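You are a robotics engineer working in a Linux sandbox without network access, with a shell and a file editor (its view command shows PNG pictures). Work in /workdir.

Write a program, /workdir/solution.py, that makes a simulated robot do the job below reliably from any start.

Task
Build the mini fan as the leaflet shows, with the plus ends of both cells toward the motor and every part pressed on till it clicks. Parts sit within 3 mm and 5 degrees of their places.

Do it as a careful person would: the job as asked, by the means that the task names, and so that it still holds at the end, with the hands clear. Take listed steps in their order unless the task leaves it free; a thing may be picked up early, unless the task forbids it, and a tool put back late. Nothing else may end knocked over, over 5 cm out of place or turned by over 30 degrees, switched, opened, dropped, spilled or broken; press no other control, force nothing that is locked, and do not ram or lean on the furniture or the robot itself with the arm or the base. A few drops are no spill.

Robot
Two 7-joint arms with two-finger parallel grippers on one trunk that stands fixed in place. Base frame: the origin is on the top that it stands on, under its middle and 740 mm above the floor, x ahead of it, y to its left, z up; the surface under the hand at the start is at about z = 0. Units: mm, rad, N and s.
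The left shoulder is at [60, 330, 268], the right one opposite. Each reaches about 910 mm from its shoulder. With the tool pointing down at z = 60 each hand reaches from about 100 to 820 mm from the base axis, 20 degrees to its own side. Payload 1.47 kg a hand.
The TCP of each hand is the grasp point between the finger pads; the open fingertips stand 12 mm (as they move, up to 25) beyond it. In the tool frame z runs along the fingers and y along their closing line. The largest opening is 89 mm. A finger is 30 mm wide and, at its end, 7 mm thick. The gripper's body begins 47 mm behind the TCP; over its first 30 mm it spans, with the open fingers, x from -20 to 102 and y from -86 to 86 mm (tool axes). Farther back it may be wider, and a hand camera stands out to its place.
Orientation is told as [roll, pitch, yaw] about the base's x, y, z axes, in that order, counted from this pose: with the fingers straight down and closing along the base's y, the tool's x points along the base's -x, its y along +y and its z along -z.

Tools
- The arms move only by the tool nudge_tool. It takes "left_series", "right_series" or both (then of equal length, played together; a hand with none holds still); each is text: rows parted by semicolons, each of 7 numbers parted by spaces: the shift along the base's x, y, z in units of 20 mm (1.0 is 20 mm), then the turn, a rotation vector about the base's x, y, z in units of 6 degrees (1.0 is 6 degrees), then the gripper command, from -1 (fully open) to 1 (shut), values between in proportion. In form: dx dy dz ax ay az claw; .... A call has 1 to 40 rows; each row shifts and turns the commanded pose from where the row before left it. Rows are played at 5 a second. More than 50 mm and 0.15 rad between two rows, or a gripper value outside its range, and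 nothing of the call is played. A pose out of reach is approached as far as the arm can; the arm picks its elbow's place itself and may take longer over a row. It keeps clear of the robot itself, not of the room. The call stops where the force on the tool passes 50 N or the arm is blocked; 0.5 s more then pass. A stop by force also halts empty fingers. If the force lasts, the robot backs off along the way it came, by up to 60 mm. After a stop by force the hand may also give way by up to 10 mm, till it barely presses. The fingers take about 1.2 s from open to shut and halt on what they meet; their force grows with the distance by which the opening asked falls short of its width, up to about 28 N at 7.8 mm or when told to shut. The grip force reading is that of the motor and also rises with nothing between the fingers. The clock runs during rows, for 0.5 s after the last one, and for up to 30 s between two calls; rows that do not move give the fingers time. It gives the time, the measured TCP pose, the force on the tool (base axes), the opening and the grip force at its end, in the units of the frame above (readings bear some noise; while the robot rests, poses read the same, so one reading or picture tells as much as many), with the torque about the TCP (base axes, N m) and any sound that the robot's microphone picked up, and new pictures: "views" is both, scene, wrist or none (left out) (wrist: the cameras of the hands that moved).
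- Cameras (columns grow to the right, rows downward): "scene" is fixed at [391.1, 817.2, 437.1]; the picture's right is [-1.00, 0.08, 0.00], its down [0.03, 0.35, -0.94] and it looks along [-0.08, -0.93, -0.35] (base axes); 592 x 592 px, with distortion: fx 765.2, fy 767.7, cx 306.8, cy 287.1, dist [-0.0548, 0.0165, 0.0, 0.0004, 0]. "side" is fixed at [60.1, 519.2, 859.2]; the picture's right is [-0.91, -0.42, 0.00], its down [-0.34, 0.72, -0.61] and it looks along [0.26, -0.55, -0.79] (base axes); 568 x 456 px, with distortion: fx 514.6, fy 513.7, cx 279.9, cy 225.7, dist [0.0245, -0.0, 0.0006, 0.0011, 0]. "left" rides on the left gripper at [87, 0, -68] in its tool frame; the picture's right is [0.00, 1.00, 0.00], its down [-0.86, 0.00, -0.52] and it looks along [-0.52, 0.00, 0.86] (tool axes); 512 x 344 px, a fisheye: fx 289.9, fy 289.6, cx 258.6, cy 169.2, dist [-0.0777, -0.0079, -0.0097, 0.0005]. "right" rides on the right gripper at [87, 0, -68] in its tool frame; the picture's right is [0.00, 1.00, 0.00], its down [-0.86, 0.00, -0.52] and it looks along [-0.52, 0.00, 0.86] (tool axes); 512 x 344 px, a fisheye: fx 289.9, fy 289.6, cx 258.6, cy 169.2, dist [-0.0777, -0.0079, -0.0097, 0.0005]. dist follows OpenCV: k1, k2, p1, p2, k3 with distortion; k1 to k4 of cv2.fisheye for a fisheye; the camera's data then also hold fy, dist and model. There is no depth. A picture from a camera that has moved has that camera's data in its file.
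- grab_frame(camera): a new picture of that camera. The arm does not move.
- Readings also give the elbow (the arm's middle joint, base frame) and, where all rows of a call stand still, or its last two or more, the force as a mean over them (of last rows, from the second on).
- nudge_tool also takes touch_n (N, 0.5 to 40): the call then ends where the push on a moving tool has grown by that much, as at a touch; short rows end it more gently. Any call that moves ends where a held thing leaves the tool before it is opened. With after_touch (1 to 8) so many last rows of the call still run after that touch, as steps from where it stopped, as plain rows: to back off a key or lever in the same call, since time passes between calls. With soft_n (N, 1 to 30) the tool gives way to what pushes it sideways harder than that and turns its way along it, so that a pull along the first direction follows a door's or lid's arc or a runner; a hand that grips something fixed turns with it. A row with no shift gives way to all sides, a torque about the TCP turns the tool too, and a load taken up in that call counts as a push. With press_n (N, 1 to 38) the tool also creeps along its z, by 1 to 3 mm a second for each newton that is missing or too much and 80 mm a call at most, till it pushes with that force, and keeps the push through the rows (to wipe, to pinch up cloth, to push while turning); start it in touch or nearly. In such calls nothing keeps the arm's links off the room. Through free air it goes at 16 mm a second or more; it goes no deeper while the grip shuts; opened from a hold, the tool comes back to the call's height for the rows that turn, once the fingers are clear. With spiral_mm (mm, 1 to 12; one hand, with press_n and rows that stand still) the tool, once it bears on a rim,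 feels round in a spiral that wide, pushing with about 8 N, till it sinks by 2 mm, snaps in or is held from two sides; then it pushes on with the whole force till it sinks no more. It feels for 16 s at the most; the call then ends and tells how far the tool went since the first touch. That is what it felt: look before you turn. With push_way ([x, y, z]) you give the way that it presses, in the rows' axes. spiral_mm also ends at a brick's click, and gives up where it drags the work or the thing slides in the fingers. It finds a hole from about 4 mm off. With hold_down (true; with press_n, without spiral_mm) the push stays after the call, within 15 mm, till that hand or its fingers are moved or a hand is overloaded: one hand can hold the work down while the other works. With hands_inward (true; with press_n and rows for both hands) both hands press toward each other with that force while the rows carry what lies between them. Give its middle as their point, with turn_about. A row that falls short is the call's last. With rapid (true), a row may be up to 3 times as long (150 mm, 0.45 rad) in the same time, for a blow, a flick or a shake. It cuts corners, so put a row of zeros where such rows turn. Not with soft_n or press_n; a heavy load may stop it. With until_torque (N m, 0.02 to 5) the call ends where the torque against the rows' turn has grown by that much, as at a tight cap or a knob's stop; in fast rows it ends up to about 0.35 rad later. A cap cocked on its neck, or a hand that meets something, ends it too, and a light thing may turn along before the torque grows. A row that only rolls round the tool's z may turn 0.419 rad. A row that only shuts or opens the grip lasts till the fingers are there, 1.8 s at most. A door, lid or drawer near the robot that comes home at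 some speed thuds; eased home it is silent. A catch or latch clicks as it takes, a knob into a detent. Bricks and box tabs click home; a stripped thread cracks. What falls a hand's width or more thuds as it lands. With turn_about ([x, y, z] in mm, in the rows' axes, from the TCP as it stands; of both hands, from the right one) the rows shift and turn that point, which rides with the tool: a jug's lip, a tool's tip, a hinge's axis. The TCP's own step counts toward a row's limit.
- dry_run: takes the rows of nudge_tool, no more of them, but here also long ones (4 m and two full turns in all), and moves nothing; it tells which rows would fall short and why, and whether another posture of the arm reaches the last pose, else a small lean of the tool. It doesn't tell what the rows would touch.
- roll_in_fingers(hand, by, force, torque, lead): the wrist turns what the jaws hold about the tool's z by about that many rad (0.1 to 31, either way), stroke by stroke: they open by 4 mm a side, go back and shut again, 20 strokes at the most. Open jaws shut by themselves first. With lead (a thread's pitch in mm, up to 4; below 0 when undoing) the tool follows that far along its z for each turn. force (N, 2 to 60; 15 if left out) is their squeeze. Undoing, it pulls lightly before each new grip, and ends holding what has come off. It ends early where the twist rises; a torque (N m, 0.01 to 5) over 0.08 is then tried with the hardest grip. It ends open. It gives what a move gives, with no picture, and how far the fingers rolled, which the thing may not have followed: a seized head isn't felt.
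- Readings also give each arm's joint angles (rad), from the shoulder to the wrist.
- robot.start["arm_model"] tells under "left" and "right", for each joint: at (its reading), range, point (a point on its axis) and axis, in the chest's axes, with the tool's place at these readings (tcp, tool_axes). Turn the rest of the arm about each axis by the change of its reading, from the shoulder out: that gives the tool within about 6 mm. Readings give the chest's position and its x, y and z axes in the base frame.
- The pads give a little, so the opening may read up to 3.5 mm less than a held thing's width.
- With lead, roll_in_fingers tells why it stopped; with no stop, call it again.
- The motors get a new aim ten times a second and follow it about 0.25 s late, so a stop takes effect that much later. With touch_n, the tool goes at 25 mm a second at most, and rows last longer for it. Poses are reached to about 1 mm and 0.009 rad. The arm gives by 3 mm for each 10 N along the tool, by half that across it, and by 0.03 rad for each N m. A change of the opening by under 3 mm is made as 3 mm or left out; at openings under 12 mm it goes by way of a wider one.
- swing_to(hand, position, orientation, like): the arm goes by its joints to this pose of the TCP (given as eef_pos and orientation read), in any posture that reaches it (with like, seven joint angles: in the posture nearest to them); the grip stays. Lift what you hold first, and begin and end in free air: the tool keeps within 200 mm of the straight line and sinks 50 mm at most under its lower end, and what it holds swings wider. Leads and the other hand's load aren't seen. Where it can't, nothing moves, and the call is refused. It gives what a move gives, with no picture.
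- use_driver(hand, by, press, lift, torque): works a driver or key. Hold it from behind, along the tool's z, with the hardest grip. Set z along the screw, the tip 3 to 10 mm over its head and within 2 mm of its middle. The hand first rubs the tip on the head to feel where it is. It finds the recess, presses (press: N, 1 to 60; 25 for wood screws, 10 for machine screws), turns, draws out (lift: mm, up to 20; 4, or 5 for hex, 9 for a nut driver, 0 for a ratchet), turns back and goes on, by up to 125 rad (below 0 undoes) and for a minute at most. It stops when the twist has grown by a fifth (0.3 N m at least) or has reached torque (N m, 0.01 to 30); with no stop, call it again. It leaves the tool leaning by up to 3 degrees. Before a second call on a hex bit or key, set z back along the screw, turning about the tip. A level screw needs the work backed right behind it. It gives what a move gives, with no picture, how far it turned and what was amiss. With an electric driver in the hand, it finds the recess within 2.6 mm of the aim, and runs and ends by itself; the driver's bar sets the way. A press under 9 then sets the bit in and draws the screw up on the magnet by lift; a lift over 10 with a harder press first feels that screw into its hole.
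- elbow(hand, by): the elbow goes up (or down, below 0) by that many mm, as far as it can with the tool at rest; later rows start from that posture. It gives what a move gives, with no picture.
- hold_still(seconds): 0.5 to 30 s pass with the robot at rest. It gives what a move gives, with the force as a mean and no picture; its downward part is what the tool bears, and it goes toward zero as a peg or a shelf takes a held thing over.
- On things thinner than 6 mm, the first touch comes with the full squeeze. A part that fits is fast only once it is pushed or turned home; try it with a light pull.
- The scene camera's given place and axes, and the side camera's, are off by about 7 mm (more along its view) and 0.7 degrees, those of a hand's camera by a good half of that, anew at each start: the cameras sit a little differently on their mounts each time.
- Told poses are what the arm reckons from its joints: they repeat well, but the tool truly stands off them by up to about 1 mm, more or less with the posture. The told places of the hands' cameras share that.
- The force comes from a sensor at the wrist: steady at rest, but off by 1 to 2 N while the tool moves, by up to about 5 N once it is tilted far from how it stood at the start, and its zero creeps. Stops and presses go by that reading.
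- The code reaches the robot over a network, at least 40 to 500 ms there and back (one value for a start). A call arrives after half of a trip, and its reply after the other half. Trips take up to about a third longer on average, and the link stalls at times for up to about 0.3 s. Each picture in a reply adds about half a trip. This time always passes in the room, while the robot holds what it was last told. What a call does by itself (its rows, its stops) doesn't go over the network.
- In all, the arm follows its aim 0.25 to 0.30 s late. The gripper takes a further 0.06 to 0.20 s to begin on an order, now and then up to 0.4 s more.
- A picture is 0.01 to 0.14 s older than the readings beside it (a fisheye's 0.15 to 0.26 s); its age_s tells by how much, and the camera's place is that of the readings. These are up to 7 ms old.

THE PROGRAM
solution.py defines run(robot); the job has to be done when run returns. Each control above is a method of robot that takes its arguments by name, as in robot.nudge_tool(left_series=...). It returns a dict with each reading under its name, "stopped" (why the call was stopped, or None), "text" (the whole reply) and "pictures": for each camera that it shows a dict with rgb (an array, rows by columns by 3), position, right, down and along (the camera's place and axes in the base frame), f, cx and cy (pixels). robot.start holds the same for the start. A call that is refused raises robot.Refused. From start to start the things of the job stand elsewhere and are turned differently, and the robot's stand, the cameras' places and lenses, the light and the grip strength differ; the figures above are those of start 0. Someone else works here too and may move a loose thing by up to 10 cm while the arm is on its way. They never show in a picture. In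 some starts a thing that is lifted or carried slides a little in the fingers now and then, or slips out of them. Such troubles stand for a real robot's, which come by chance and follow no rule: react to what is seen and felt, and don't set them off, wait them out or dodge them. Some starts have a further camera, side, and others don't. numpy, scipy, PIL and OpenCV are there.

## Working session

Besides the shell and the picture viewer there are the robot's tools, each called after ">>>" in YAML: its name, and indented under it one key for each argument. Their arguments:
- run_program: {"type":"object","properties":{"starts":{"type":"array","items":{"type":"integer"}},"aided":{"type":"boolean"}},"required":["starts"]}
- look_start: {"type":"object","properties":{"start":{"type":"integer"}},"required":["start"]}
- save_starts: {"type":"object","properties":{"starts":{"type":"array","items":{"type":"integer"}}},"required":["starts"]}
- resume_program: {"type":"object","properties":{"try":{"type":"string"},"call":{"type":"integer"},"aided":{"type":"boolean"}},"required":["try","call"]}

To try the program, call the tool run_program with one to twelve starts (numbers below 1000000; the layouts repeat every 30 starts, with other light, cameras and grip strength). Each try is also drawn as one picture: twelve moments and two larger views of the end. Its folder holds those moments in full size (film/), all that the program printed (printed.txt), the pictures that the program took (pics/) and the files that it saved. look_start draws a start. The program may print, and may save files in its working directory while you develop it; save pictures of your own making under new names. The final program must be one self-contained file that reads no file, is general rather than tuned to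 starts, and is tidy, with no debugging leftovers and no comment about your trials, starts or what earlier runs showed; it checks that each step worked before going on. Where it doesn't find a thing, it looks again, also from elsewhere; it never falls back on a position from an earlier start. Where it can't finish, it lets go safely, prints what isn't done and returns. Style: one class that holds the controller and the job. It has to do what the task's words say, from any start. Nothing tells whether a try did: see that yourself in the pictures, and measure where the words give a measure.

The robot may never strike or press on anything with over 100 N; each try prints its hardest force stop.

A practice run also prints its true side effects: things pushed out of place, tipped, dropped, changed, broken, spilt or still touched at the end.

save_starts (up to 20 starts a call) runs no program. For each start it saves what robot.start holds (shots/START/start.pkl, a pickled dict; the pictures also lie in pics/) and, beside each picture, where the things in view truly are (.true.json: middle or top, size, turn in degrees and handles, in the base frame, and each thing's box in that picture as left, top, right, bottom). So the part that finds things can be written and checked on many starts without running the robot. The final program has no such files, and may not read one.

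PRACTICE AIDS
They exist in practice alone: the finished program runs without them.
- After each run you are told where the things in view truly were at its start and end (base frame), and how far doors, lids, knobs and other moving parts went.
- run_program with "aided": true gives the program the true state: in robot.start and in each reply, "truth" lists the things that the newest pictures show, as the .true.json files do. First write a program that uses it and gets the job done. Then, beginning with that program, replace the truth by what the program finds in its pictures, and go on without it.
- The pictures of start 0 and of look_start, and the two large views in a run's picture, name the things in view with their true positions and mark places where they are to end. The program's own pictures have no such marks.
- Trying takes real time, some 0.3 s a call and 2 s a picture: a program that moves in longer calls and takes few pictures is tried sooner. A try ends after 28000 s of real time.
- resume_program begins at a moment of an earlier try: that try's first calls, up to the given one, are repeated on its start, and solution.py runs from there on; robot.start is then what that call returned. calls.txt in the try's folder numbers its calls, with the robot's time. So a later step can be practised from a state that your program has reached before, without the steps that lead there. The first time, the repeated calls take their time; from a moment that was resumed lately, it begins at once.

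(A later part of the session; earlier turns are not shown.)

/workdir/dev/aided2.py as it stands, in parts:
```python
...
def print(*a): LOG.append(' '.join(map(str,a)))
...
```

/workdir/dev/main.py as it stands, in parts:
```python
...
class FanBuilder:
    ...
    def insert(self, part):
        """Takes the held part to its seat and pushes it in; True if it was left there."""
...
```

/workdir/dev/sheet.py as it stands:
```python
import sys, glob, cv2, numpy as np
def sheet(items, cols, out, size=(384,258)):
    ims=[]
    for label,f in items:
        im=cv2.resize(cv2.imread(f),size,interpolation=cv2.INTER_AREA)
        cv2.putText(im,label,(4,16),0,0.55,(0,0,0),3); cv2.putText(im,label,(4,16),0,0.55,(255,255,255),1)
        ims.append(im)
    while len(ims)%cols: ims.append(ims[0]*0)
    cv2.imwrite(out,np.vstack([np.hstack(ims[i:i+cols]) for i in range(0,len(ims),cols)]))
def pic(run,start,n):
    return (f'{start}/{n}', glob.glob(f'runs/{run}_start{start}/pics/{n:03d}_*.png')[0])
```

```bash
cd /workdir; python dev/seq.py 055 > seq55.txt; cut -c1-700 seq55.txt | head -60; cat dev/seq.py
```

```text
runs/055_start148 68
  88r:364,174,188 92r:390,128,182 95r:432,128,140 99r:360,196,141 103r:290,130,140 106r:330,129,184 111r:282,-62,214 114r:282,-6,168 121r:281,-7,135 125r:281,-7,135 129r:353,102,170 162r:360,153,198 167r:287,-136,213 170r:286,-82,168 178r:287,-84,118 181r:286,-84,117 186r:352,101,163 200r:352,100,137 218r:361,153,198 223r:374,-58,213 226r:372,-2,169 232r:371,-3,128 235r:370,-3,128 239r:352,101,166 241r:352,101,166 264r:360,153,198 268r:388,-136,213 271r:387,-83,168 278r:386,-82,116 281r:386,-82,116 286r:352,100,167 288r:352,100,167 310r:361,152,198 318l:183,59,367 323l:359,25,199 327l:293,263,214 330l:289,194,168 336l:265,191,121 339l:265,191,121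 343l:358,11,156 368l:359,24,198 372l:314,259,
runs/055_start149 69
  86r:360,125,188 90r:393,78,183 93r:432,79,139 97r:359,146,140 101r:288,79,140 104r:329,80,183 109r:280,-112,213 112r:281,-57,168 118r:285,-58,135 122r:284,-59,135 126r:353,50,171 153r:360,102,197 158r:287,-185,213 161r:286,-133,168 167r:285,-134,117 170r:285,-134,117 175r:352,51,162 186r:352,51,138 204r:359,103,198 209r:373,-109,213 212r:370,-54,168 218r:370,-54,128 222r:370,-54,128 226r:351,50,166 228r:351,50,166 248r:359,103,198 252r:386,-186,212 255r:385,-134,168 260r:385,-133,116 264r:384,-133,116 268r:351,51,169 270r:351,51,169 290r:359,103,197 298l:185,60,368 303l:364,-23,198 308l:319,211,214 311l:319,151,168 316l:319,144,121 319l:318,144,122 324l:362,-35,156 351l:364,-23,198 355l:31
runs/055_start150 68
  86r:310,134,189 90r:346,78,183 93r:381,79,141 97r:310,147,141 101r:238,79,141 104r:278,80,184 109r:246,-99,213 112r:231,-58,169 118r:232,-58,136 121r:232,-58,136 126r:302,51,170 155r:309,103,198 160r:284,-171,214 163r:257,-118,168 170r:235,-133,117 173r:235,-133,117 178r:302,52,163 187r:302,51,138 205r:310,103,198 209r:322,-109,213 213r:321,-53,168 218r:320,-53,129 221r:320,-53,129 226r:302,51,167 228r:302,51,167 250r:309,103,198 255r:335,-186,213 258r:335,-133,168 263r:336,-133,117 266r:336,-133,117 271r:302,51,169 273r:302,51,169 293r:310,103,198 301l:184,60,368 306l:312,-23,199 310l:291,193,213 314l:264,124,168 321l:216,142,121 324l:216,142,121 329l:311,-37,157 351l:311,-23,198 372l:312
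runs/055_start151 67
  88r:354,129,188 92r:394,83,184 95r:433,80,140 99r:359,146,141 103r:289,79,139 106r:329,79,183 111r:280,-112,213 114r:282,-57,168 121r:282,-58,135 125r:282,-58,135 129r:353,50,170 162r:360,102,198 167r:288,-185,213 170r:285,-131,168 176r:285,-133,118 179r:285,-133,118 184r:351,51,164 197r:352,51,138 215r:360,102,198 220r:372,-107,213 223r:370,-53,168 228r:370,-53,128 232r:370,-53,128 236r:352,50,166 238r:352,50,166 259r:361,103,197 263r:386,-182,213 266r:386,-133,169 273r:384,-133,117 276r:384,-133,117 280r:352,51,170 283r:352,51,170 303r:360,103,198 310l:184,59,368 316l:361,-25,198 320l:293,207,214 323l:274,145,168 329l:266,142,122 332l:266,142,122 336l:362,-36,157 361l:361,-25,198 366l:31
runs/055_start152 71
  85r:349,120,188 89r:390,83,182 92r:431,78,140 96r:360,146,140 100r:290,79,140 103r:329,79,184 108r:281,-112,213 111r:280,-57,168 119r:283,-59,135 122r:283,-59,135 127r:353,51,169 160r:360,102,198 164r:287,-185,213 167r:286,-132,168 173r:285,-134,117 176r:285,-134,117 181r:352,50,162 191r:353,49,138 208r:360,101,198 213r:373,-108,213 216r:370,-53,168 221r:370,-54,128 225r:370,-54,128 229r:351,50,167 231r:351,50,167 253r:361,102,198 257r:386,-184,212 260r:386,-134,168 266r:384,-133,116 269r:384,-133,116 273r:351,51,168 275r:351,51,168 296r:361,103,198 303l:184,61,368 309l:360,-21,199 313l:292,209,214 316l:276,150,170 323l:265,146,123 327l:266,145,122 331l:361,-32,157 361l:362,-20,200 381l:36
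runs/055_start153 67
  85r:358,224,188 89r:393,183,185 92r:434,179,141 96r:362,246,141 100r:291,178,141 103r:331,179,184 108r:282,-11,213 111r:283,43,169 117r:282,42,136 121r:282,42,136 125r:353,149,171 158r:362,202,199 162r:284,-81,214 166r:288,-32,169 171r:287,-33,118 175r:287,-33,118 179r:353,148,164 191r:352,149,139 211r:362,202,198 215r:374,-6,214 219r:373,46,169 225r:372,47,129 228r:371,47,129 233r:354,150,166 235r:354,150,166 258r:362,202,198 262r:388,-84,214 265r:388,-34,168 270r:386,-33,117 274r:386,-33,118 278r:354,149,169 280r:354,149,169 304r:362,203,199 311l:182,60,368 317l:358,76,199 321l:280,322,213 324l:293,251,169 332l:262,242,122 335l:262,242,122 339l:359,64,157 365l:358,76,198 370l:314,309,214
runs/055_start154 99
  85r:310,72,188 89r:338,28,182 92r:381,29,140 96r:309,96,140 100r:238,30,140 103r:278,30,183 108r:272,-141,213 111r:243,-97,168 117r:232,-108,136 121r:232,-108,136 130r:184,-60,367 133r:282,-98,213 137r:287,-44,168 142r:302,-40,123 146r:302,-40,123 160r:183,-60,367 163r:243,-93,213 166r:246,-38,167 172r:239,-22,124 175r:239,-22,123 204l:184,60,368 207l:391,-33,214 210l:394,-91,168 216l:478,-6,135 219l:478,-6,135 223l:305,-173,170 254l:312,-122,198 262r:183,-60,368 267r:309,53,198 271r:294,-230,213 275r:281,-166,168 281r:235,-182,116 284r:235,-182,116 289r:302,-0,163 300r:301,0,135 318r:309,52,198 323r:184,-59,368 326r:308,-53,213 329r:303,-2,168 334r:321,-157,213 337r:321,-104,168 343r:319,
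runs/055_start155 74
  89r:366,72,189 93r:390,22,183 96r:432,28,140 100r:361,96,140 104r:290,29,139 107r:329,28,184 112r:281,-162,213 115r:281,-108,167 123r:282,-108,134 127r:282,-108,134 131r:354,-0,169 144r:354,-1,170 159r:353,-1,169 187r:362,53,198 192r:295,-234,212 195r:287,-183,168 201r:184,-59,368 204r:281,-162,212 207r:255,-113,168 215r:246,-125,117 218r:246,-125,117 223r:353,-1,163 233r:341,-3,145 259r:362,52,198 263r:372,-157,213 267r:372,-104,168 274r:370,-103,127 277r:370,-103,127 282r:352,1,165 284r:352,1,165 307r:362,53,198 311r:386,-233,213 315r:387,-185,168 320r:384,-183,116 323r:384,-183,116 327r:353,1,167 330r:353,1,167 350r:361,52,198 357l:184,59,368 362l:361,-75,198 367l:277,154,213 370l:264,9
runs/055_start156 99
  84r:358,124,188 88r:389,80,184 91r:432,79,140 95r:362,146,140 99r:289,81,140 102r:330,81,184 107r:282,-110,213 110r:282,-56,168 118r:279,-57,136 121r:279,-57,136 131r:183,-59,368 138l:184,59,368 144l:361,-74,198 149l:490,144,213 153l:355,80,213 158l:364,-70,212 161l:357,-132,168 169l:370,-142,129 172l:370,-142,129 177l:354,-127,172 196l:354,-127,171 215l:353,-128,171 235l:354,-126,170 252l:354,-127,171 271l:353,-127,172 285l:353,-132,167 302l:354,-127,167 327l:184,59,368 333r:184,-60,367 339r:362,103,198 343r:309,-24,214 346r:310,33,168 351r:313,31,136 355r:313,31,136 359r:352,50,170 373r:353,51,171 389r:353,49,171 406r:353,52,172 423r:354,51,171 454r:361,102,198 458r:288,-184,213 461r:287
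runs/055_start157 68
  86r:363,124,187 90r:391,79,182 93r:430,79,140 97r:359,148,140 101r:288,81,141 104r:328,81,182 109r:280,-112,213 112r:281,-56,168 118r:282,-56,135 121r:282,-56,135 126r:352,52,170 153r:359,104,199 157r:288,-185,213 161r:285,-131,168 166r:285,-132,117 170r:285,-132,117 174r:351,52,163 185r:354,51,140 202r:360,104,198 206r:372,-108,213 209r:370,-52,167 215r:369,-52,127 218r:369,-52,127 222r:352,52,166 224r:352,52,166 247r:358,104,197 251r:387,-183,213 255r:386,-133,168 260r:385,-132,117 263r:385,-132,117 268r:350,52,168 270r:350,52,168 291r:360,105,197 299l:185,60,368 304l:362,-24,197 308l:316,209,212 311l:315,149,167 319l:316,142,122 322l:316,142,121 326l:359,-37,155 354l:360,-24,197 358l:29
runs/055_start158 71
  87r:309,167,188 91r:337,126,183 94r:380,129,140 98r:309,196,140 102r:237,130,140 105r:276,129,183 110r:230,-64,213 113r:229,-9,168 120r:229,-8,135 123r:229,-8,135 128r:301,100,170 156r:309,152,198 160r:261,-122,213 164r:234,-84,168 169r:183,-60,368 173r:225,-64,213 176r:225,-9,168 183r:217,-10,117 186r:217,-10,117 190r:301,99,163 202r:301,99,138 220r:308,151,198 224r:320,-59,213 227r:319,-5,169 235r:318,-3,127 238r:319,-4,128 242r:300,99,165 244r:300,99,165 269r:308,151,199 273r:335,-137,213 277r:334,-84,168 282r:334,-84,117 285r:334,-84,117 289r:299,99,169 292r:299,99,169 311r:308,153,198 318l:185,60,368 324l:311,28,198 328l:295,262,212 331l:292,198,168 338l:267,195,121 341l:267,195,121 3
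runs/055_start159 70
  87r:355,123,188 91r:392,81,183 94r:431,79,140 98r:360,145,140 102r:287,79,139 105r:328,79,183 110r:280,-113,212 113r:281,-58,168 121r:279,-58,134 124r:279,-58,134 129r:352,51,169 157r:359,102,199 162r:288,-187,212 165r:284,-132,168 173r:284,-134,116 176r:284,-134,116 181r:352,50,162 192r:352,50,135 208r:359,102,197 213r:372,-110,213 216r:370,-53,168 221r:369,-53,128 225r:370,-53,128 229r:352,52,166 231r:352,52,166 256r:359,103,197 260r:385,-186,213 263r:385,-134,167 269r:385,-133,116 272r:385,-133,116 276r:351,50,168 278r:351,50,168 299r:359,103,198 306l:184,61,368 312l:361,-21,198 316l:292,205,213 319l:276,150,168 325l:266,145,121 329l:266,145,121 333l:361,-35,155 358l:362,-22,197 362l:29
import sys, glob, json, os
import numpy as np
for d in sorted(glob.glob(f'runs/{sys.argv[1]}_start*')):
    out=[]
    for f in sorted(glob.glob(d+'/pics/*.json')):
        if 'true' in f: continue
        j=json.load(open(f))
        p=j.get('position')
        n=os.path.basename(f)[:-5]
        out.append((n,p))
    print(d, len(out))
    print('  '+' '.join(f"{n.split('_')[0].lstrip('0')}{n.split('_')[1][0]}:{p[0]:.0f},{p[1]:.0f},{p[2]:.0f}" for n,p in out[14:]))
```

View /workdir/runs/055_start154/film.png

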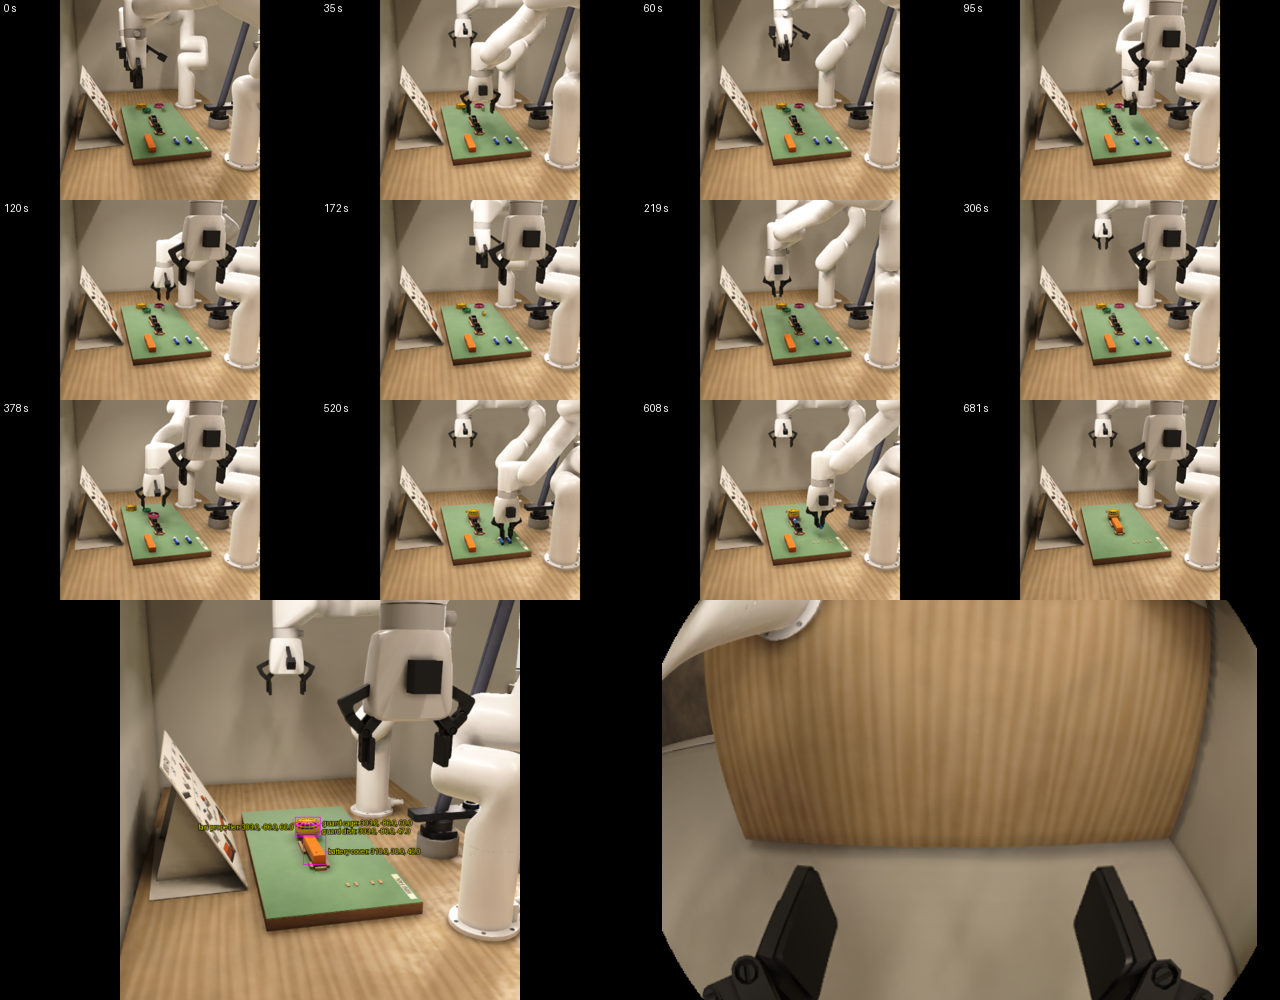

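```bash
cd /workdir; python -c "
import sys; sys.path.insert(0,'dev')
from sheet import *
sheet([pic('055',154,n) for n in (121,219,223,254,267,284,289,300,318)],3,'m1.png',(640,430))"; sed -n 284,320p runs/055_start154/calls.txt | tr '\n' ';'; cat runs/055_start154/pics/300_right.json; ls runs/055_start154/pics | grep true | head -3
```

```text
284 372.3 s grab_frame;285 374.4 s swing_to;286 375.5 s hold_still;287 375.6 s grab_frame;288 377.3 s nudge_tool;289 378.4 s hold_still;290 378.4 s grab_frame;291 380.6 s nudge_tool;292 381.9 s swing_to;293 383.0 s hold_still;294 383.1 s grab_frame;295 384.8 s nudge_tool;296 385.9 s hold_still;297 385.9 s grab_frame;298 386.3 s dry_run;299 387.5 s nudge_tool;300 390.2 s nudge_tool;301 391.1 s nudge_tool;302 392.1 s hold_still;303 392.2 s grab_frame;304 394.2 s nudge_tool;305 395.2 s hold_still;306 395.3 s grab_frame;307 397.0 s nudge_tool;308 399.0 s nudge_tool;309 400.1 s hold_still;310 400.1 s grab_frame;311 401.3 s hold_still;312 401.3 s grab_frame;313 402.7 s nudge_tool;314 403.5 s nudge_tool;315 404.3 s nudge_tool;316 405.1 s nudge_tool;317 405.9 s nudge_tool;318 406.7 s nudge_tool;319 407.5 s nudge_tool;320 408.3 s nudge_tool;{"position": [301.1, 0.5, 135.1], "right": [0.9999, 0.0086, 0.0072], "down": [0.0037, -0.856, 0.517], "along": [0.0106, -0.517, -0.856], "f": 289.9, "cx": 258.6, "cy": 169.2, "fy": 289.6, "dist": [-0.0777, -0.0079, -0.0097, 0.0005], "model": "fisheye", "age_s": 0.235}
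```

View /workdir/m1.png

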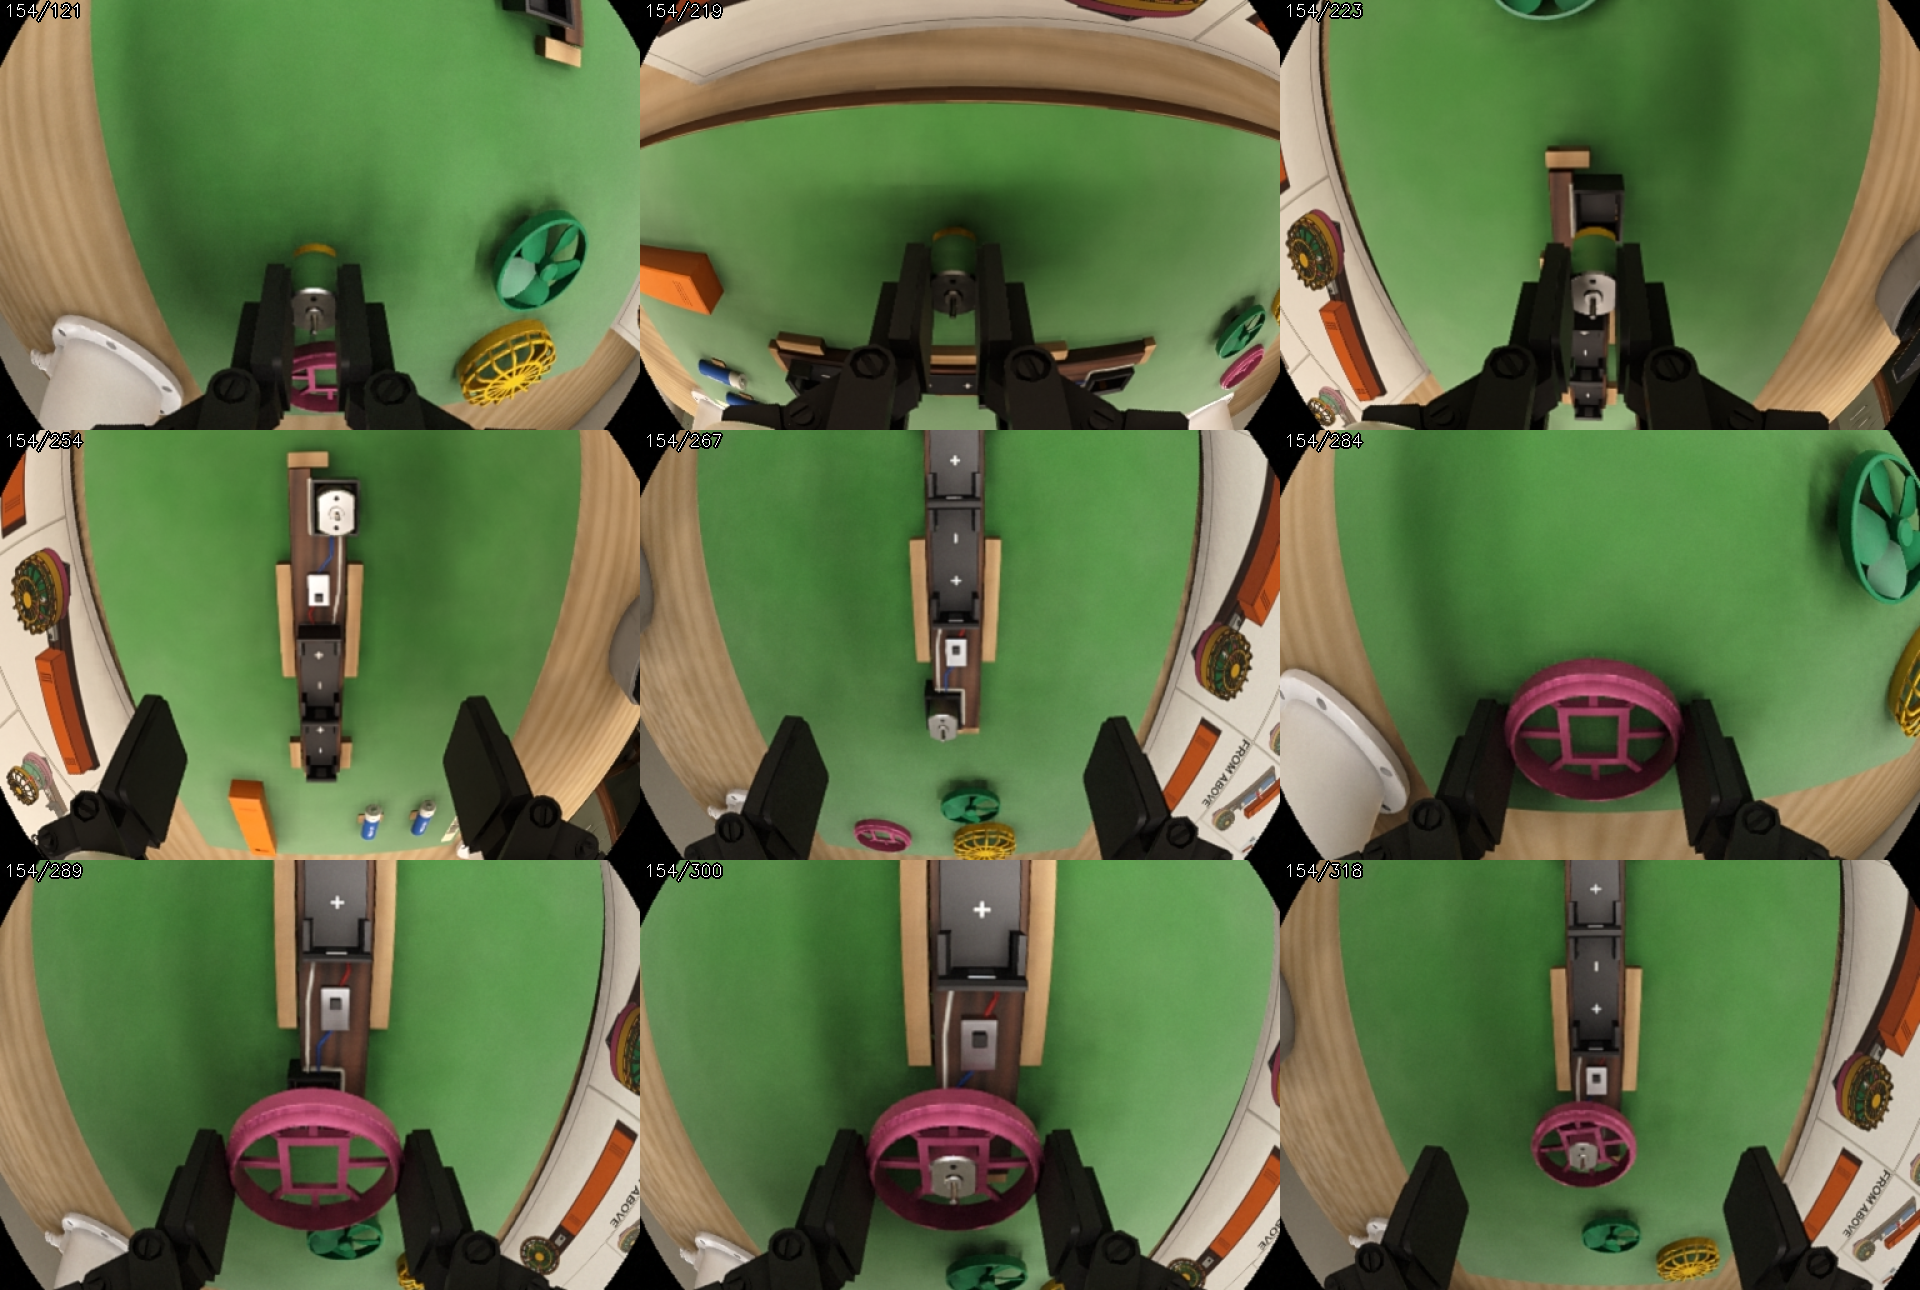

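```bash
cd /workdir; grep -n grab_frame runs/055_start154/calls.txt | awk '{printf "%s ",$2} END {print ""}' >/dev/null; python - <<'E'
import glob,os
calls=[l.split() for l in open('runs/055_start154/calls.txt')]
print(calls[0])
g=[c for c in calls if c[-1]=='grab_frame']
pics=sorted(os.path.basename(p) for p in glob.glob('runs/055_start154/pics/*.png') if not os.path.basename(p).startswith('000'))
for c,p in zip(g,pics):
    if 270<int(p[:3])<330: print(c,p)
E
sed -n 245,282p runs/055_start154/calls.txt | tr '\n' ';'; cat dev/wrap.py
```

```text
['1', '1.4', 's', 'nudge_tool']
['235', '321.3', 's', 'grab_frame'] 271_right.png
['238', '324.1', 's', 'grab_frame'] 275_right.png
['244', '331.5', 's', 'grab_frame'] 281_right.png
['247', '334.6', 's', 'grab_frame'] 284_right.png
['251', '340.2', 's', 'grab_frame'] 289_right.png
['262', '349.4', 's', 'grab_frame'] 300_right.png
['279', '365.8', 's', 'grab_frame'] 318_right.png
['284', '372.3', 's', 'grab_frame'] 323_right.png
['287', '375.6', 's', 'grab_frame'] 326_right.png
['290', '378.4', 's', 'grab_frame'] 329_right.png
245 333.5 s nudge_tool;246 334.6 s hold_still;247 334.6 s grab_frame;248 336.5 s nudge_tool;249 339.1 s nudge_tool;250 340.2 s hold_still;251 340.2 s grab_frame;252 342.0 s nudge_tool;253 342.8 s nudge_tool;254 343.6 s nudge_tool;255 344.3 s nudge_tool;256 345.1 s nudge_tool;257 345.9 s nudge_tool;258 346.7 s nudge_tool;259 347.5 s nudge_tool;260 348.3 s nudge_tool;261 349.4 s hold_still;262 349.4 s grab_frame;263 350.3 s nudge_tool;264 351.1 s nudge_tool;265 351.9 s nudge_tool;266 352.7 s nudge_tool;267 353.5 s nudge_tool;268 354.3 s nudge_tool;269 355.1 s nudge_tool;270 355.9 s nudge_tool;271 356.7 s nudge_tool;272 357.9 s nudge_tool;273 359.5 s nudge_tool;274 360.9 s nudge_tool;275 362.1 s nudge_tool;276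 363.3 s nudge_tool;277 364.7 s nudge_tool;278 365.7 s hold_still;279 365.8 s grab_frame;280 367.3 s nudge_tool;281 370.4 s swing_to;282 371.2 s nudge_tool;

# ======== development harness (not part of the final program) ========
import pickle, traceback, sys, time
_LOG = open('log.txt', 'w'); _PICS = []; _B = []
def L(*a):
    t = _B[0].reading.get('time_s') if _B else ''
    print(t, *a, file=_LOG, flush=True)
def _fmt(x):
    if isinstance(x, np.ndarray) and x.shape == (4, 4):
        return 'P(%.1f,%.1f,%.1f|%.1f,%.1f,%.1f)' % (*x[:3, 3], *Rotation.from_matrix(x[:3, :3]).as_euler('xyz', degrees=True))
    if isinstance(x, np.ndarray): return str(x.round(2).tolist()) if x.size < 30 else 'arr'
    if isinstance(x, (float, np.floating)): return '%.2f' % x
    if isinstance(x, Record): return (getattr(x, 'name', '') + ('~%d' % x.width if hasattr(x, 'upright') else '')) or ('blob' + str(x.xy.round().tolist()) + '%.0fx%.0f' % (x.length, x.breadth) if hasattr(x, 'xy') else 'view')
    if isinstance(x, (list, tuple)): return '[' + ','.join(map(_fmt, x[:6])) + ']'
    return str(x)
class _Proxy:
    def __init__(s, r): s.r = r; s.start = r.start; s.Refused = r.Refused
    def __getattr__(s, n):
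        def f(**k):
            try: rep = getattr(s.r, n)(**k)
            except s.r.Refused as e: L('REFUSED', n, str(e)[:300]); raise
            for l in rep['text'].split('\n'):
                if l.startswith('heard') or 'stopped' in l or 'out of reach' in l or 'fall short' in l: L('   !!', n, l[:260])
            if n == 'swing_to': L('   swing', k['hand'], _B[0].reading[k['hand'] + '_joint angles'], '->', rep[k['hand'] + '_joint angles'], rep[k['hand'] + '_eef_pos'])
            if n == 'grab_frame':
                b = _B[0]; tag = '%d_%s' % (len(b.done), sys._getframe(3).f_code.co_name)
                _PICS.append(dict(tag=tag, hand=k['camera'], pic=rep['pictures'][k['camera']], truth=rep.get('truth'), mount=b.arm.mount.copy(), floor=b.arm.floor, stick=b.arm.stick,
                                  state={a: v for a, v in b.reading.items() if a not in ('pictures', 'truth')}))
                nm = PARTS[min(len(b.done), 6)].name.split()[-1]
                L('   pic', len(_PICS) - 1, tag, [(t['centre'], t['yaw'], t['tilt'], t['foot_top_z'][0]) for t in rep.get('truth') or [] if nm in t['name']])
            if n == 'nudge_tool' and sys._getframe(4).f_code.co_name == 'push':
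                fr = sys._getframe(4).f_locals; h = _B[0].arm.name
                off = np.array(rep[h + '_eef_pos']) - fr['home'][:3, 3]; F = np.array(rep[h + '_contact_force']) - fr['idle']
                _STEPS.append('%.1f:%.0f' % (off[2], F[2]) + ('(%.1f,%.1f|%.0f,%.0f|%.2f,%.2f)' % (*off[:2], *F[:2], *rep[h + '_ft_torque'][:2]) if np.linalg.norm(F) > 1.5 else ''))
            return rep
        return f
_STEPS = []
def _trace(name, extra=None):
    g = getattr(FanBuilder, name)
    def f(self, *a, **k):
        r = g(self, *a, **k)
        if (name != 'fit' or sys._getframe(1).f_code.co_name not in ('<genexpr>', 'match', 'settle')) and (name != 'land' or not r):
            L(name, ' '.join(map(_fmt, a)) if name != 'adjust' else len(a[0]), '=>', _fmt(r), extra(self) if extra else '')
        return r
    setattr(FanBuilder, name, f)
def _steps(s):
    t = ' '.join(_STEPS); _STEPS.clear(); return t
for _n in ('sight_stick', 'sight', 'locate', 'fit', 'insert', 'set_down', 'press', 'build_in', 'sits', 'match', 'hollow', 'turn_over', 'land'): _trace(_n)
_trace('push', _steps)
_trace('adjust', lambda s: _fmt(s.arm.stick) + ' ' + str(np.r_[s.arm.mount[:3], np.degrees(s.arm.mount[3:])].round(2).tolist()))
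_trace('feel_board', lambda s: '%.2f' % s.arm.floor)
for _n in ('pick', 'check_hold'): _trace(_n, lambda s: _fmt(s.held.pose) + ' ' + _fmt(s.pose) + ' w%.1f %s' % (s.read('opening'), s.held.grasp.plain) if s.held else 'EMPTY')
_push = FanBuilder.push; _N = {}
def _limited(self, part, *a, **k):
    _N[part.name] = _N.get(part.name, 0) + 1
    if _N[part.name] > 18 or self.attempt > 7: raise RuntimeError('practice limit')
    return _push(self, part, *a, **k)
FanBuilder.push = _limited
def run(robot):
    b = FanBuilder(_Proxy(robot)); _B.append(b)
    try: TEST(b) if 'TEST' in globals() else b.run()
    except Exception: L(traceback.format_exc()); print('CRASH', traceback.format_exc()[-600:])
    finally:
        L('END done', len(b.done)); pickle.dump(_PICS, open('data.pkl', 'wb'))
```

```bash
cd /workdir; cat > dev/probe.py <<'E'
def run(robot):
    s = robot.start
    print(s['text'][:100].replace('\n',' | '), [l for l in s['text'].splitlines() if l.startswith('heard')])
    print({k: s[k] for k in s if k.startswith('right_') and 'joint' not in k and 'elbow' not in k})
    robot.hold_still(seconds=0.5)
    r = robot.grab_frame(camera='right')
    for t in r.get('truth') or []:
        if 'dish' in t['name'] or 'motor' in t['name']: print({k: t[k] for k in t if k in ('name','centre','yaw','tilt','foot_top_z')})
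E
cp dev/probe.py solution.py
```

```text
(no output)
```

>>> resume_program:
  try: "055_start154"
  call: 262
  aided: true

```text
start 154: the program ran to its end; ended at 351 s after 2 calls; force stops 0; side effects: fan dish is still touched; picture: runs/056_start154/film.png
truly, at the start (base frame, mm): fan motor middle [230.0, -195.0, 42.0], turned -90.0 degrees; guard dish middle [235.0, -270.0, 31.0], turned -90.0 degrees; fan propeller middle [320.0, -190.0, 41.0], turned -90.0 degrees; guard cage middle [335.0, -270.0, 36.0], turned -90.0 degrees; blue cell middle [215.0, 180.0, 32.0], turned -90.0 degrees; blue cell middle [265.0, 180.0, 32.0], turned -90.0 degrees; battery cover middle [370.0, 180.0, 35.0], turned -90.0 degrees; mini fan leaflet middle [568.0, -94.0, 133.0], turned -87.0 degrees; fan stick middle [308.0, -5.0, 38.0], turned -90.0 degrees; mini fan board middle [300.0, -25.0, 21.0], turned -90.0 degrees
truly, at the end (base frame, mm): fan motor middle [303.0, -87.0, 45.0], turned 91.0 degrees; guard dish middle [303.0, -87.0, 50.0], turned -89.0 degrees; fan propeller middle [320.0, -190.0, 41.0], turned -90.0 degrees; guard cage middle [393.0, -250.0, 36.0], turned -93.0 degrees; blue cell middle [215.0, 180.0, 32.0], turned -90.0 degrees; blue cell middle [265.0, 180.0, 32.0], turned -90.0 degrees; battery cover middle [370.0, 180.0, 35.0], turned -90.0 degrees; mini fan board middle [300.0, -25.0, 21.0], turned -90.0 degrees; fan stick middle [308.0, -5.0, 38.0], turned -90.0 degrees; mini fan leaflet middle [568.0, -94.0, 133.0], turned -87.0 degrees
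taken []
{'right_eef_pos': [302.5, -86.4, 67.6], 'right_orientation': [0.007, -0.002, -1.562], 'right_contact_force': [-0.1, 0.4, -0.3], 'right_ft_torque': [-0.07, -0.02, 0.01], 'right_opening': 58.0, 'right_grasp_force': 23.9}
{'name': 'fan motor', 'centre': [303.0, -87.0, 45.0], 'yaw': 91.0, 'tilt': 0, 'foot_top_z': [28.0, 63.0]}
{'name': 'guard dish', 'centre': [303.0, -87.0, 50.0], 'yaw': -89.0, 'tilt': 1, 'foot_top_z': [44.0, 56.0]}
```

>>> resume_program:
  try: "055_start154"
  call: 267
  aided: true

```text
start 154: the program ran to its end; ended at 355 s after 2 calls; force stops 0; side effects: fan dish is still touched; picture: runs/057_start154/film.png
truly, at the start (base frame, mm): fan motor middle [230.0, -195.0, 42.0], turned -90.0 degrees; guard dish middle [235.0, -270.0, 31.0], turned -90.0 degrees; fan propeller middle [320.0, -190.0, 41.0], turned -90.0 degrees; guard cage middle [335.0, -270.0, 36.0], turned -90.0 degrees; blue cell middle [215.0, 180.0, 32.0], turned -90.0 degrees; blue cell middle [265.0, 180.0, 32.0], turned -90.0 degrees; battery cover middle [370.0, 180.0, 35.0], turned -90.0 degrees; mini fan leaflet middle [568.0, -94.0, 133.0], turned -87.0 degrees; fan stick middle [308.0, -5.0, 38.0], turned -90.0 degrees; mini fan board middle [300.0, -25.0, 21.0], turned -90.0 degrees
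truly, at the end (base frame, mm): fan motor middle [303.0, -87.0, 45.0], turned 91.0 degrees; guard dish middle [303.0, -87.0, 47.0], turned -89.0 degrees; fan propeller middle [320.0, -190.0, 41.0], turned -90.0 degrees; guard cage middle [393.0, -250.0, 36.0], turned -93.0 degrees; blue cell middle [215.0, 180.0, 32.0], turned -90.0 degrees; blue cell middle [265.0, 180.0, 32.0], turned -90.0 degrees; battery cover middle [370.0, 180.0, 35.0], turned -90.0 degrees; mini fan board middle [300.0, -25.0, 21.0], turned -90.0 degrees; fan stick middle [308.0, -5.0, 38.0], turned -89.0 degrees; mini fan leaflet middle [568.0, -94.0, 133.0], turned -87.0 degrees
time_s: 353.5 | left_eef_pos: [290.0, 479.5, 345.1] | left_orientation: [-0.002, -0.003, 1.569] | left_con ['heard: snap']
{'right_eef_pos': [302.4, -86.4, 64.2], 'right_orientation': [0.009, 0.0, -1.562], 'right_contact_force': [-1.6, -2.0, 15.0], 'right_ft_torque': [-0.14, -0.03, -0.01], 'right_opening': 58.0, 'right_grasp_force': 24.9}
{'name': 'fan motor', 'centre': [303.0, -87.0, 45.0], 'yaw': 91.0, 'tilt': 0, 'foot_top_z': [28.0, 62.0]}
{'name': 'guard dish', 'centre': [303.0, -87.0, 47.0], 'yaw': -89.0, 'tilt': 0, 'foot_top_z': [41.0, 53.0]}
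```

>>> resume_program:
  try: "055_start154"
  call: 270
  aided: true

```text
start 154: the program ran to its end; ended at 357 s after 2 calls; force stops 0; side effects: fan dish is still touched; picture: runs/058_start154/film.png
truly, at the start (base frame, mm): fan motor middle [230.0, -195.0, 42.0], turned -90.0 degrees; guard dish middle [235.0, -270.0, 31.0], turned -90.0 degrees; fan propeller middle [320.0, -190.0, 41.0], turned -90.0 degrees; guard cage middle [335.0, -270.0, 36.0], turned -90.0 degrees; blue cell middle [215.0, 180.0, 32.0], turned -90.0 degrees; blue cell middle [265.0, 180.0, 32.0], turned -90.0 degrees; battery cover middle [370.0, 180.0, 35.0], turned -90.0 degrees; mini fan leaflet middle [568.0, -94.0, 133.0], turned -87.0 degrees; fan stick middle [308.0, -5.0, 38.0], turned -90.0 degrees; mini fan board middle [300.0, -25.0, 21.0], turned -90.0 degrees
truly, at the end (base frame, mm): fan motor middle [303.0, -87.0, 45.0], turned 91.0 degrees; guard dish middle [303.0, -87.0, 47.0], turned -89.0 degrees; fan propeller middle [320.0, -190.0, 41.0], turned -90.0 degrees; guard cage middle [393.0, -250.0, 36.0], turned -93.0 degrees; blue cell middle [215.0, 180.0, 32.0], turned -90.0 degrees; blue cell middle [265.0, 180.0, 32.0], turned -90.0 degrees; battery cover middle [370.0, 180.0, 35.0], turned -90.0 degrees; mini fan board middle [300.0, -25.0, 21.0], turned -90.0 degrees; fan stick middle [308.0, -5.0, 38.0], turned -89.0 degrees; mini fan leaflet middle [568.0, -94.0, 133.0], turned -87.0 degrees
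time_s: 355.9 | left_eef_pos: [290.0, 479.5, 345.1] | left_orientation: [-0.002, -0.003, 1.569] | left_con []
{'right_eef_pos': [302.4, -86.3, 61.6], 'right_orientation': [0.009, 0.005, -1.56], 'right_contact_force': [0.7, 0.7, 16.1], 'right_ft_torque': [-0.06, -0.06, 0.0], 'right_opening': 58.0, 'right_grasp_force': 24.8}
{'name': 'fan motor', 'centre': [303.0, -87.0, 45.0], 'yaw': 91.0, 'tilt': 0, 'foot_top_z': [28.0, 62.0]}
{'name': 'guard dish', 'centre': [303.0, -87.0, 47.0], 'yaw': -89.0, 'tilt': 0, 'foot_top_z': [41.0, 53.0]}
```

>>> resume_program:
  try: "055_start154"
  call: 271
  aided: true

```text
start 154: the program ran to its end; ended at 358 s after 2 calls; force stops 0; side effects: fan dish is still touched; picture: runs/059_start154/film.png
truly, at the start (base frame, mm): fan motor middle [230.0, -195.0, 42.0], turned -90.0 degrees; guard dish middle [235.0, -270.0, 31.0], turned -90.0 degrees; fan propeller middle [320.0, -190.0, 41.0], turned -90.0 degrees; guard cage middle [335.0, -270.0, 36.0], turned -90.0 degrees; blue cell middle [215.0, 180.0, 32.0], turned -90.0 degrees; blue cell middle [265.0, 180.0, 32.0], turned -90.0 degrees; battery cover middle [370.0, 180.0, 35.0], turned -90.0 degrees; mini fan leaflet middle [568.0, -94.0, 133.0], turned -87.0 degrees; fan stick middle [308.0, -5.0, 38.0], turned -90.0 degrees; mini fan board middle [300.0, -25.0, 21.0], turned -90.0 degrees
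truly, at the end (base frame, mm): fan motor middle [303.0, -87.0, 45.0], turned 91.0 degrees; guard dish middle [303.0, -87.0, 47.0], turned -89.0 degrees; fan propeller middle [320.0, -190.0, 41.0], turned -90.0 degrees; guard cage middle [393.0, -250.0, 36.0], turned -93.0 degrees; blue cell middle [215.0, 180.0, 32.0], turned -90.0 degrees; blue cell middle [265.0, 180.0, 32.0], turned -90.0 degrees; battery cover middle [370.0, 180.0, 35.0], turned -90.0 degrees; mini fan board middle [300.0, -25.0, 21.0], turned -90.0 degrees; fan stick middle [308.0, -5.0, 38.0], turned -90.0 degrees; mini fan leaflet middle [568.0, -94.0, 133.0], turned -87.0 degrees
time_s: 356.7 | left_eef_pos: [290.1, 479.5, 345.1] | left_orientation: [-0.002, -0.003, 1.569] | left_con []
{'right_eef_pos': [302.4, -86.5, 61.7], 'right_orientation': [0.004, 0.002, -1.562], 'right_contact_force': [-0.3, 1.1, 2.3], 'right_ft_torque': [-0.01, -0.12, -0.01], 'right_opening': 58.0, 'right_grasp_force': 24.9}
{'name': 'fan motor', 'centre': [303.0, -87.0, 45.0], 'yaw': 91.0, 'tilt': 0, 'foot_top_z': [28.0, 63.0]}
{'name': 'guard dish', 'centre': [303.0, -87.0, 47.0], 'yaw': -89.0, 'tilt': 0, 'foot_top_z': [41.0, 53.0]}
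```

>>> resume_program:
  try: "055_start154"
  call: 272
  aided: true

```text
start 154: the program ran to its end; ended at 359 s after 2 calls; force stops 0; side effects: none; picture: runs/060_start154/film.png
truly, at the start (base frame, mm): fan motor middle [230.0, -195.0, 42.0], turned -90.0 degrees; guard dish middle [235.0, -270.0, 31.0], turned -90.0 degrees; fan propeller middle [320.0, -190.0, 41.0], turned -90.0 degrees; guard cage middle [335.0, -270.0, 36.0], turned -90.0 degrees; blue cell middle [215.0, 180.0, 32.0], turned -90.0 degrees; blue cell middle [265.0, 180.0, 32.0], turned -90.0 degrees; battery cover middle [370.0, 180.0, 35.0], turned -90.0 degrees; mini fan leaflet middle [568.0, -94.0, 133.0], turned -87.0 degrees; fan stick middle [308.0, -5.0, 38.0], turned -90.0 degrees; mini fan board middle [300.0, -25.0, 21.0], turned -90.0 degrees
truly, at the end (base frame, mm): fan motor middle [303.0, -87.0, 45.0], turned 91.0 degrees; guard dish middle [303.0, -87.0, 47.0], turned -89.0 degrees; fan propeller middle [320.0, -190.0, 41.0], turned -90.0 degrees; guard cage middle [393.0, -250.0, 36.0], turned -93.0 degrees; blue cell middle [215.0, 180.0, 32.0], turned -90.0 degrees; blue cell middle [265.0, 180.0, 32.0], turned -90.0 degrees; battery cover middle [370.0, 180.0, 35.0], turned -90.0 degrees; mini fan board middle [300.0, -25.0, 21.0], turned -90.0 degrees; fan stick middle [308.0, -5.0, 38.0], turned -90.0 degrees; mini fan leaflet middle [568.0, -94.0, 133.0], turned -87.0 degrees
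time_s: 357.9 | left_eef_pos: [290.1, 479.5, 345.1] | left_orientation: [-0.002, -0.003, 1.569] | left_con []
{'right_eef_pos': [302.5, -86.2, 60.6], 'right_orientation': [0.002, -0.007, -1.562], 'right_contact_force': [-0.1, 0.1, 0.0], 'right_mean force': [-0.11, 0.22, 0.9], 'right_ft_torque': [-0.02, -0.03, 0.0], 'right_opening': 71.2, 'right_grasp_force': 0.2}
{'name': 'fan motor', 'centre': [303.0, -87.0, 45.0], 'yaw': 91.0, 'tilt': 0, 'foot_top_z': [28.0, 63.0]}
{'name': 'guard dish', 'centre': [303.0, -87.0, 47.0], 'yaw': -89.0, 'tilt': 0, 'foot_top_z': [41.0, 53.0]}
```

>>> resume_program:
  try: "055_start154"
  call: 274
  aided: true

```text
start 154: the program ran to its end; ended at 362 s after 2 calls; force stops 0; side effects: none; picture: runs/061_start154/film.png
truly, at the start (base frame, mm): fan motor middle [230.0, -195.0, 42.0], turned -90.0 degrees; guard dish middle [235.0, -270.0, 31.0], turned -90.0 degrees; fan propeller middle [320.0, -190.0, 41.0], turned -90.0 degrees; guard cage middle [335.0, -270.0, 36.0], turned -90.0 degrees; blue cell middle [215.0, 180.0, 32.0], turned -90.0 degrees; blue cell middle [265.0, 180.0, 32.0], turned -90.0 degrees; battery cover middle [370.0, 180.0, 35.0], turned -90.0 degrees; mini fan leaflet middle [568.0, -94.0, 133.0], turned -87.0 degrees; fan stick middle [308.0, -5.0, 38.0], turned -90.0 degrees; mini fan board middle [300.0, -25.0, 21.0], turned -90.0 degrees
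truly, at the end (base frame, mm): fan motor middle [303.0, -87.0, 45.0], turned 91.0 degrees; guard dish middle [303.0, -87.0, 47.0], turned -89.0 degrees; fan propeller middle [320.0, -190.0, 41.0], turned -90.0 degrees; guard cage middle [393.0, -250.0, 36.0], turned -93.0 degrees; blue cell middle [215.0, 180.0, 32.0], turned -90.0 degrees; blue cell middle [265.0, 180.0, 32.0], turned -90.0 degrees; battery cover middle [370.0, 180.0, 35.0], turned -90.0 degrees; mini fan board middle [300.0, -25.0, 21.0], turned -90.0 degrees; fan stick middle [308.0, -5.0, 38.0], turned -90.0 degrees; mini fan leaflet middle [568.0, -94.0, 133.0], turned -87.0 degrees
time_s: 360.9 | left_eef_pos: [290.1, 479.6, 345.1] | left_orientation: [-0.002, -0.003, 1.569] | left_con []
{'right_eef_pos': [301.9, -86.6, 115.5], 'right_orientation': [0.004, -0.002, -1.562], 'right_contact_force': [0.2, 0.3, -0.5], 'right_mean force': [-0.14, 0.12, -0.27], 'right_ft_torque': [-0.04, 0.01, 0.01], 'right_opening': 71.2, 'right_grasp_force': 0.2}
{'name': 'fan motor', 'centre': [303.0, -87.0, 45.0], 'yaw': 91.0, 'tilt': 0, 'foot_top_z': [28.0, 63.0]}
{'name': 'guard dish', 'centre': [303.0, -87.0, 47.0], 'yaw': -89.0, 'tilt': 0, 'foot_top_z': [41.0, 53.0]}
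```

>>> resume_program:
  try: "055_start154"
  call: 279
  aided: true

```text
start 154: the program ran to its end; ended at 367 s after 2 calls; force stops 0; side effects: none; picture: runs/062_start154/film.png
truly, at the start (base frame, mm): fan motor middle [230.0, -195.0, 42.0], turned -90.0 degrees; guard dish middle [235.0, -270.0, 31.0], turned -90.0 degrees; fan propeller middle [320.0, -190.0, 41.0], turned -90.0 degrees; guard cage middle [335.0, -270.0, 36.0], turned -90.0 degrees; blue cell middle [215.0, 180.0, 32.0], turned -90.0 degrees; blue cell middle [265.0, 180.0, 32.0], turned -90.0 degrees; battery cover middle [370.0, 180.0, 35.0], turned -90.0 degrees; mini fan leaflet middle [568.0, -94.0, 133.0], turned -87.0 degrees; fan stick middle [308.0, -5.0, 38.0], turned -90.0 degrees; mini fan board middle [300.0, -25.0, 21.0], turned -90.0 degrees
truly, at the end (base frame, mm): fan motor middle [303.0, -87.0, 45.0], turned 91.0 degrees; guard dish middle [303.0, -87.0, 47.0], turned -89.0 degrees; fan propeller middle [320.0, -190.0, 41.0], turned -90.0 degrees; guard cage middle [393.0, -250.0, 36.0], turned -93.0 degrees; blue cell middle [215.0, 180.0, 32.0], turned -90.0 degrees; blue cell middle [265.0, 180.0, 32.0], turned -90.0 degrees; battery cover middle [370.0, 180.0, 35.0], turned -90.0 degrees; fan stick middle [308.0, -5.0, 38.0], turned -90.0 degrees; mini fan board middle [300.0, -25.0, 21.0], turned -90.0 degrees; mini fan leaflet middle [568.0, -94.0, 133.0], turned -87.0 degrees
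taken []
{'right_eef_pos': [309.5, -34.2, 130.3], 'right_orientation': [-0.005, -0.002, -1.571], 'right_contact_force': [-0.2, 0.0, -0.2], 'right_ft_torque': [-0.01, -0.05, 0.0], 'right_opening': 88.8, 'right_grasp_force': 0.2}
{'name': 'fan motor', 'centre': [303.0, -87.0, 45.0], 'yaw': 91.0, 'tilt': 0, 'foot_top_z': [28.0, 63.0]}
{'name': 'guard dish', 'centre': [303.0, -87.0, 47.0], 'yaw': -89.0, 'tilt': 0, 'foot_top_z': [41.0, 53.0]}
```

```bash
cd /workdir; python -c "
import sys,glob; sys.path.insert(0,'dev')
from sheet import *
items=[pic('055',154,n) for n in (318,326,329,337,343)]
for r in ('059','061','062'):
    f=sorted(glob.glob(f'runs/{r}_start154/pics/*right.png'))[-1]; items.append((r,f))
sheet(items,4,'m1.png',(512,344))"; ls runs/062_start154/pics runs/055_start154/film
```

```text
runs/055_start154/film:
00_0s.png
01_35s.png
02_60s.png
03_95s.png
04_120s.png
05_172s.png
06_219s.png
07_306s.png
08_378s.png
09_520s.png
10_608s.png
11_681s.png

runs/062_start154/pics:
324_right.json
324_right.png
326_right.json
326_right.png
```

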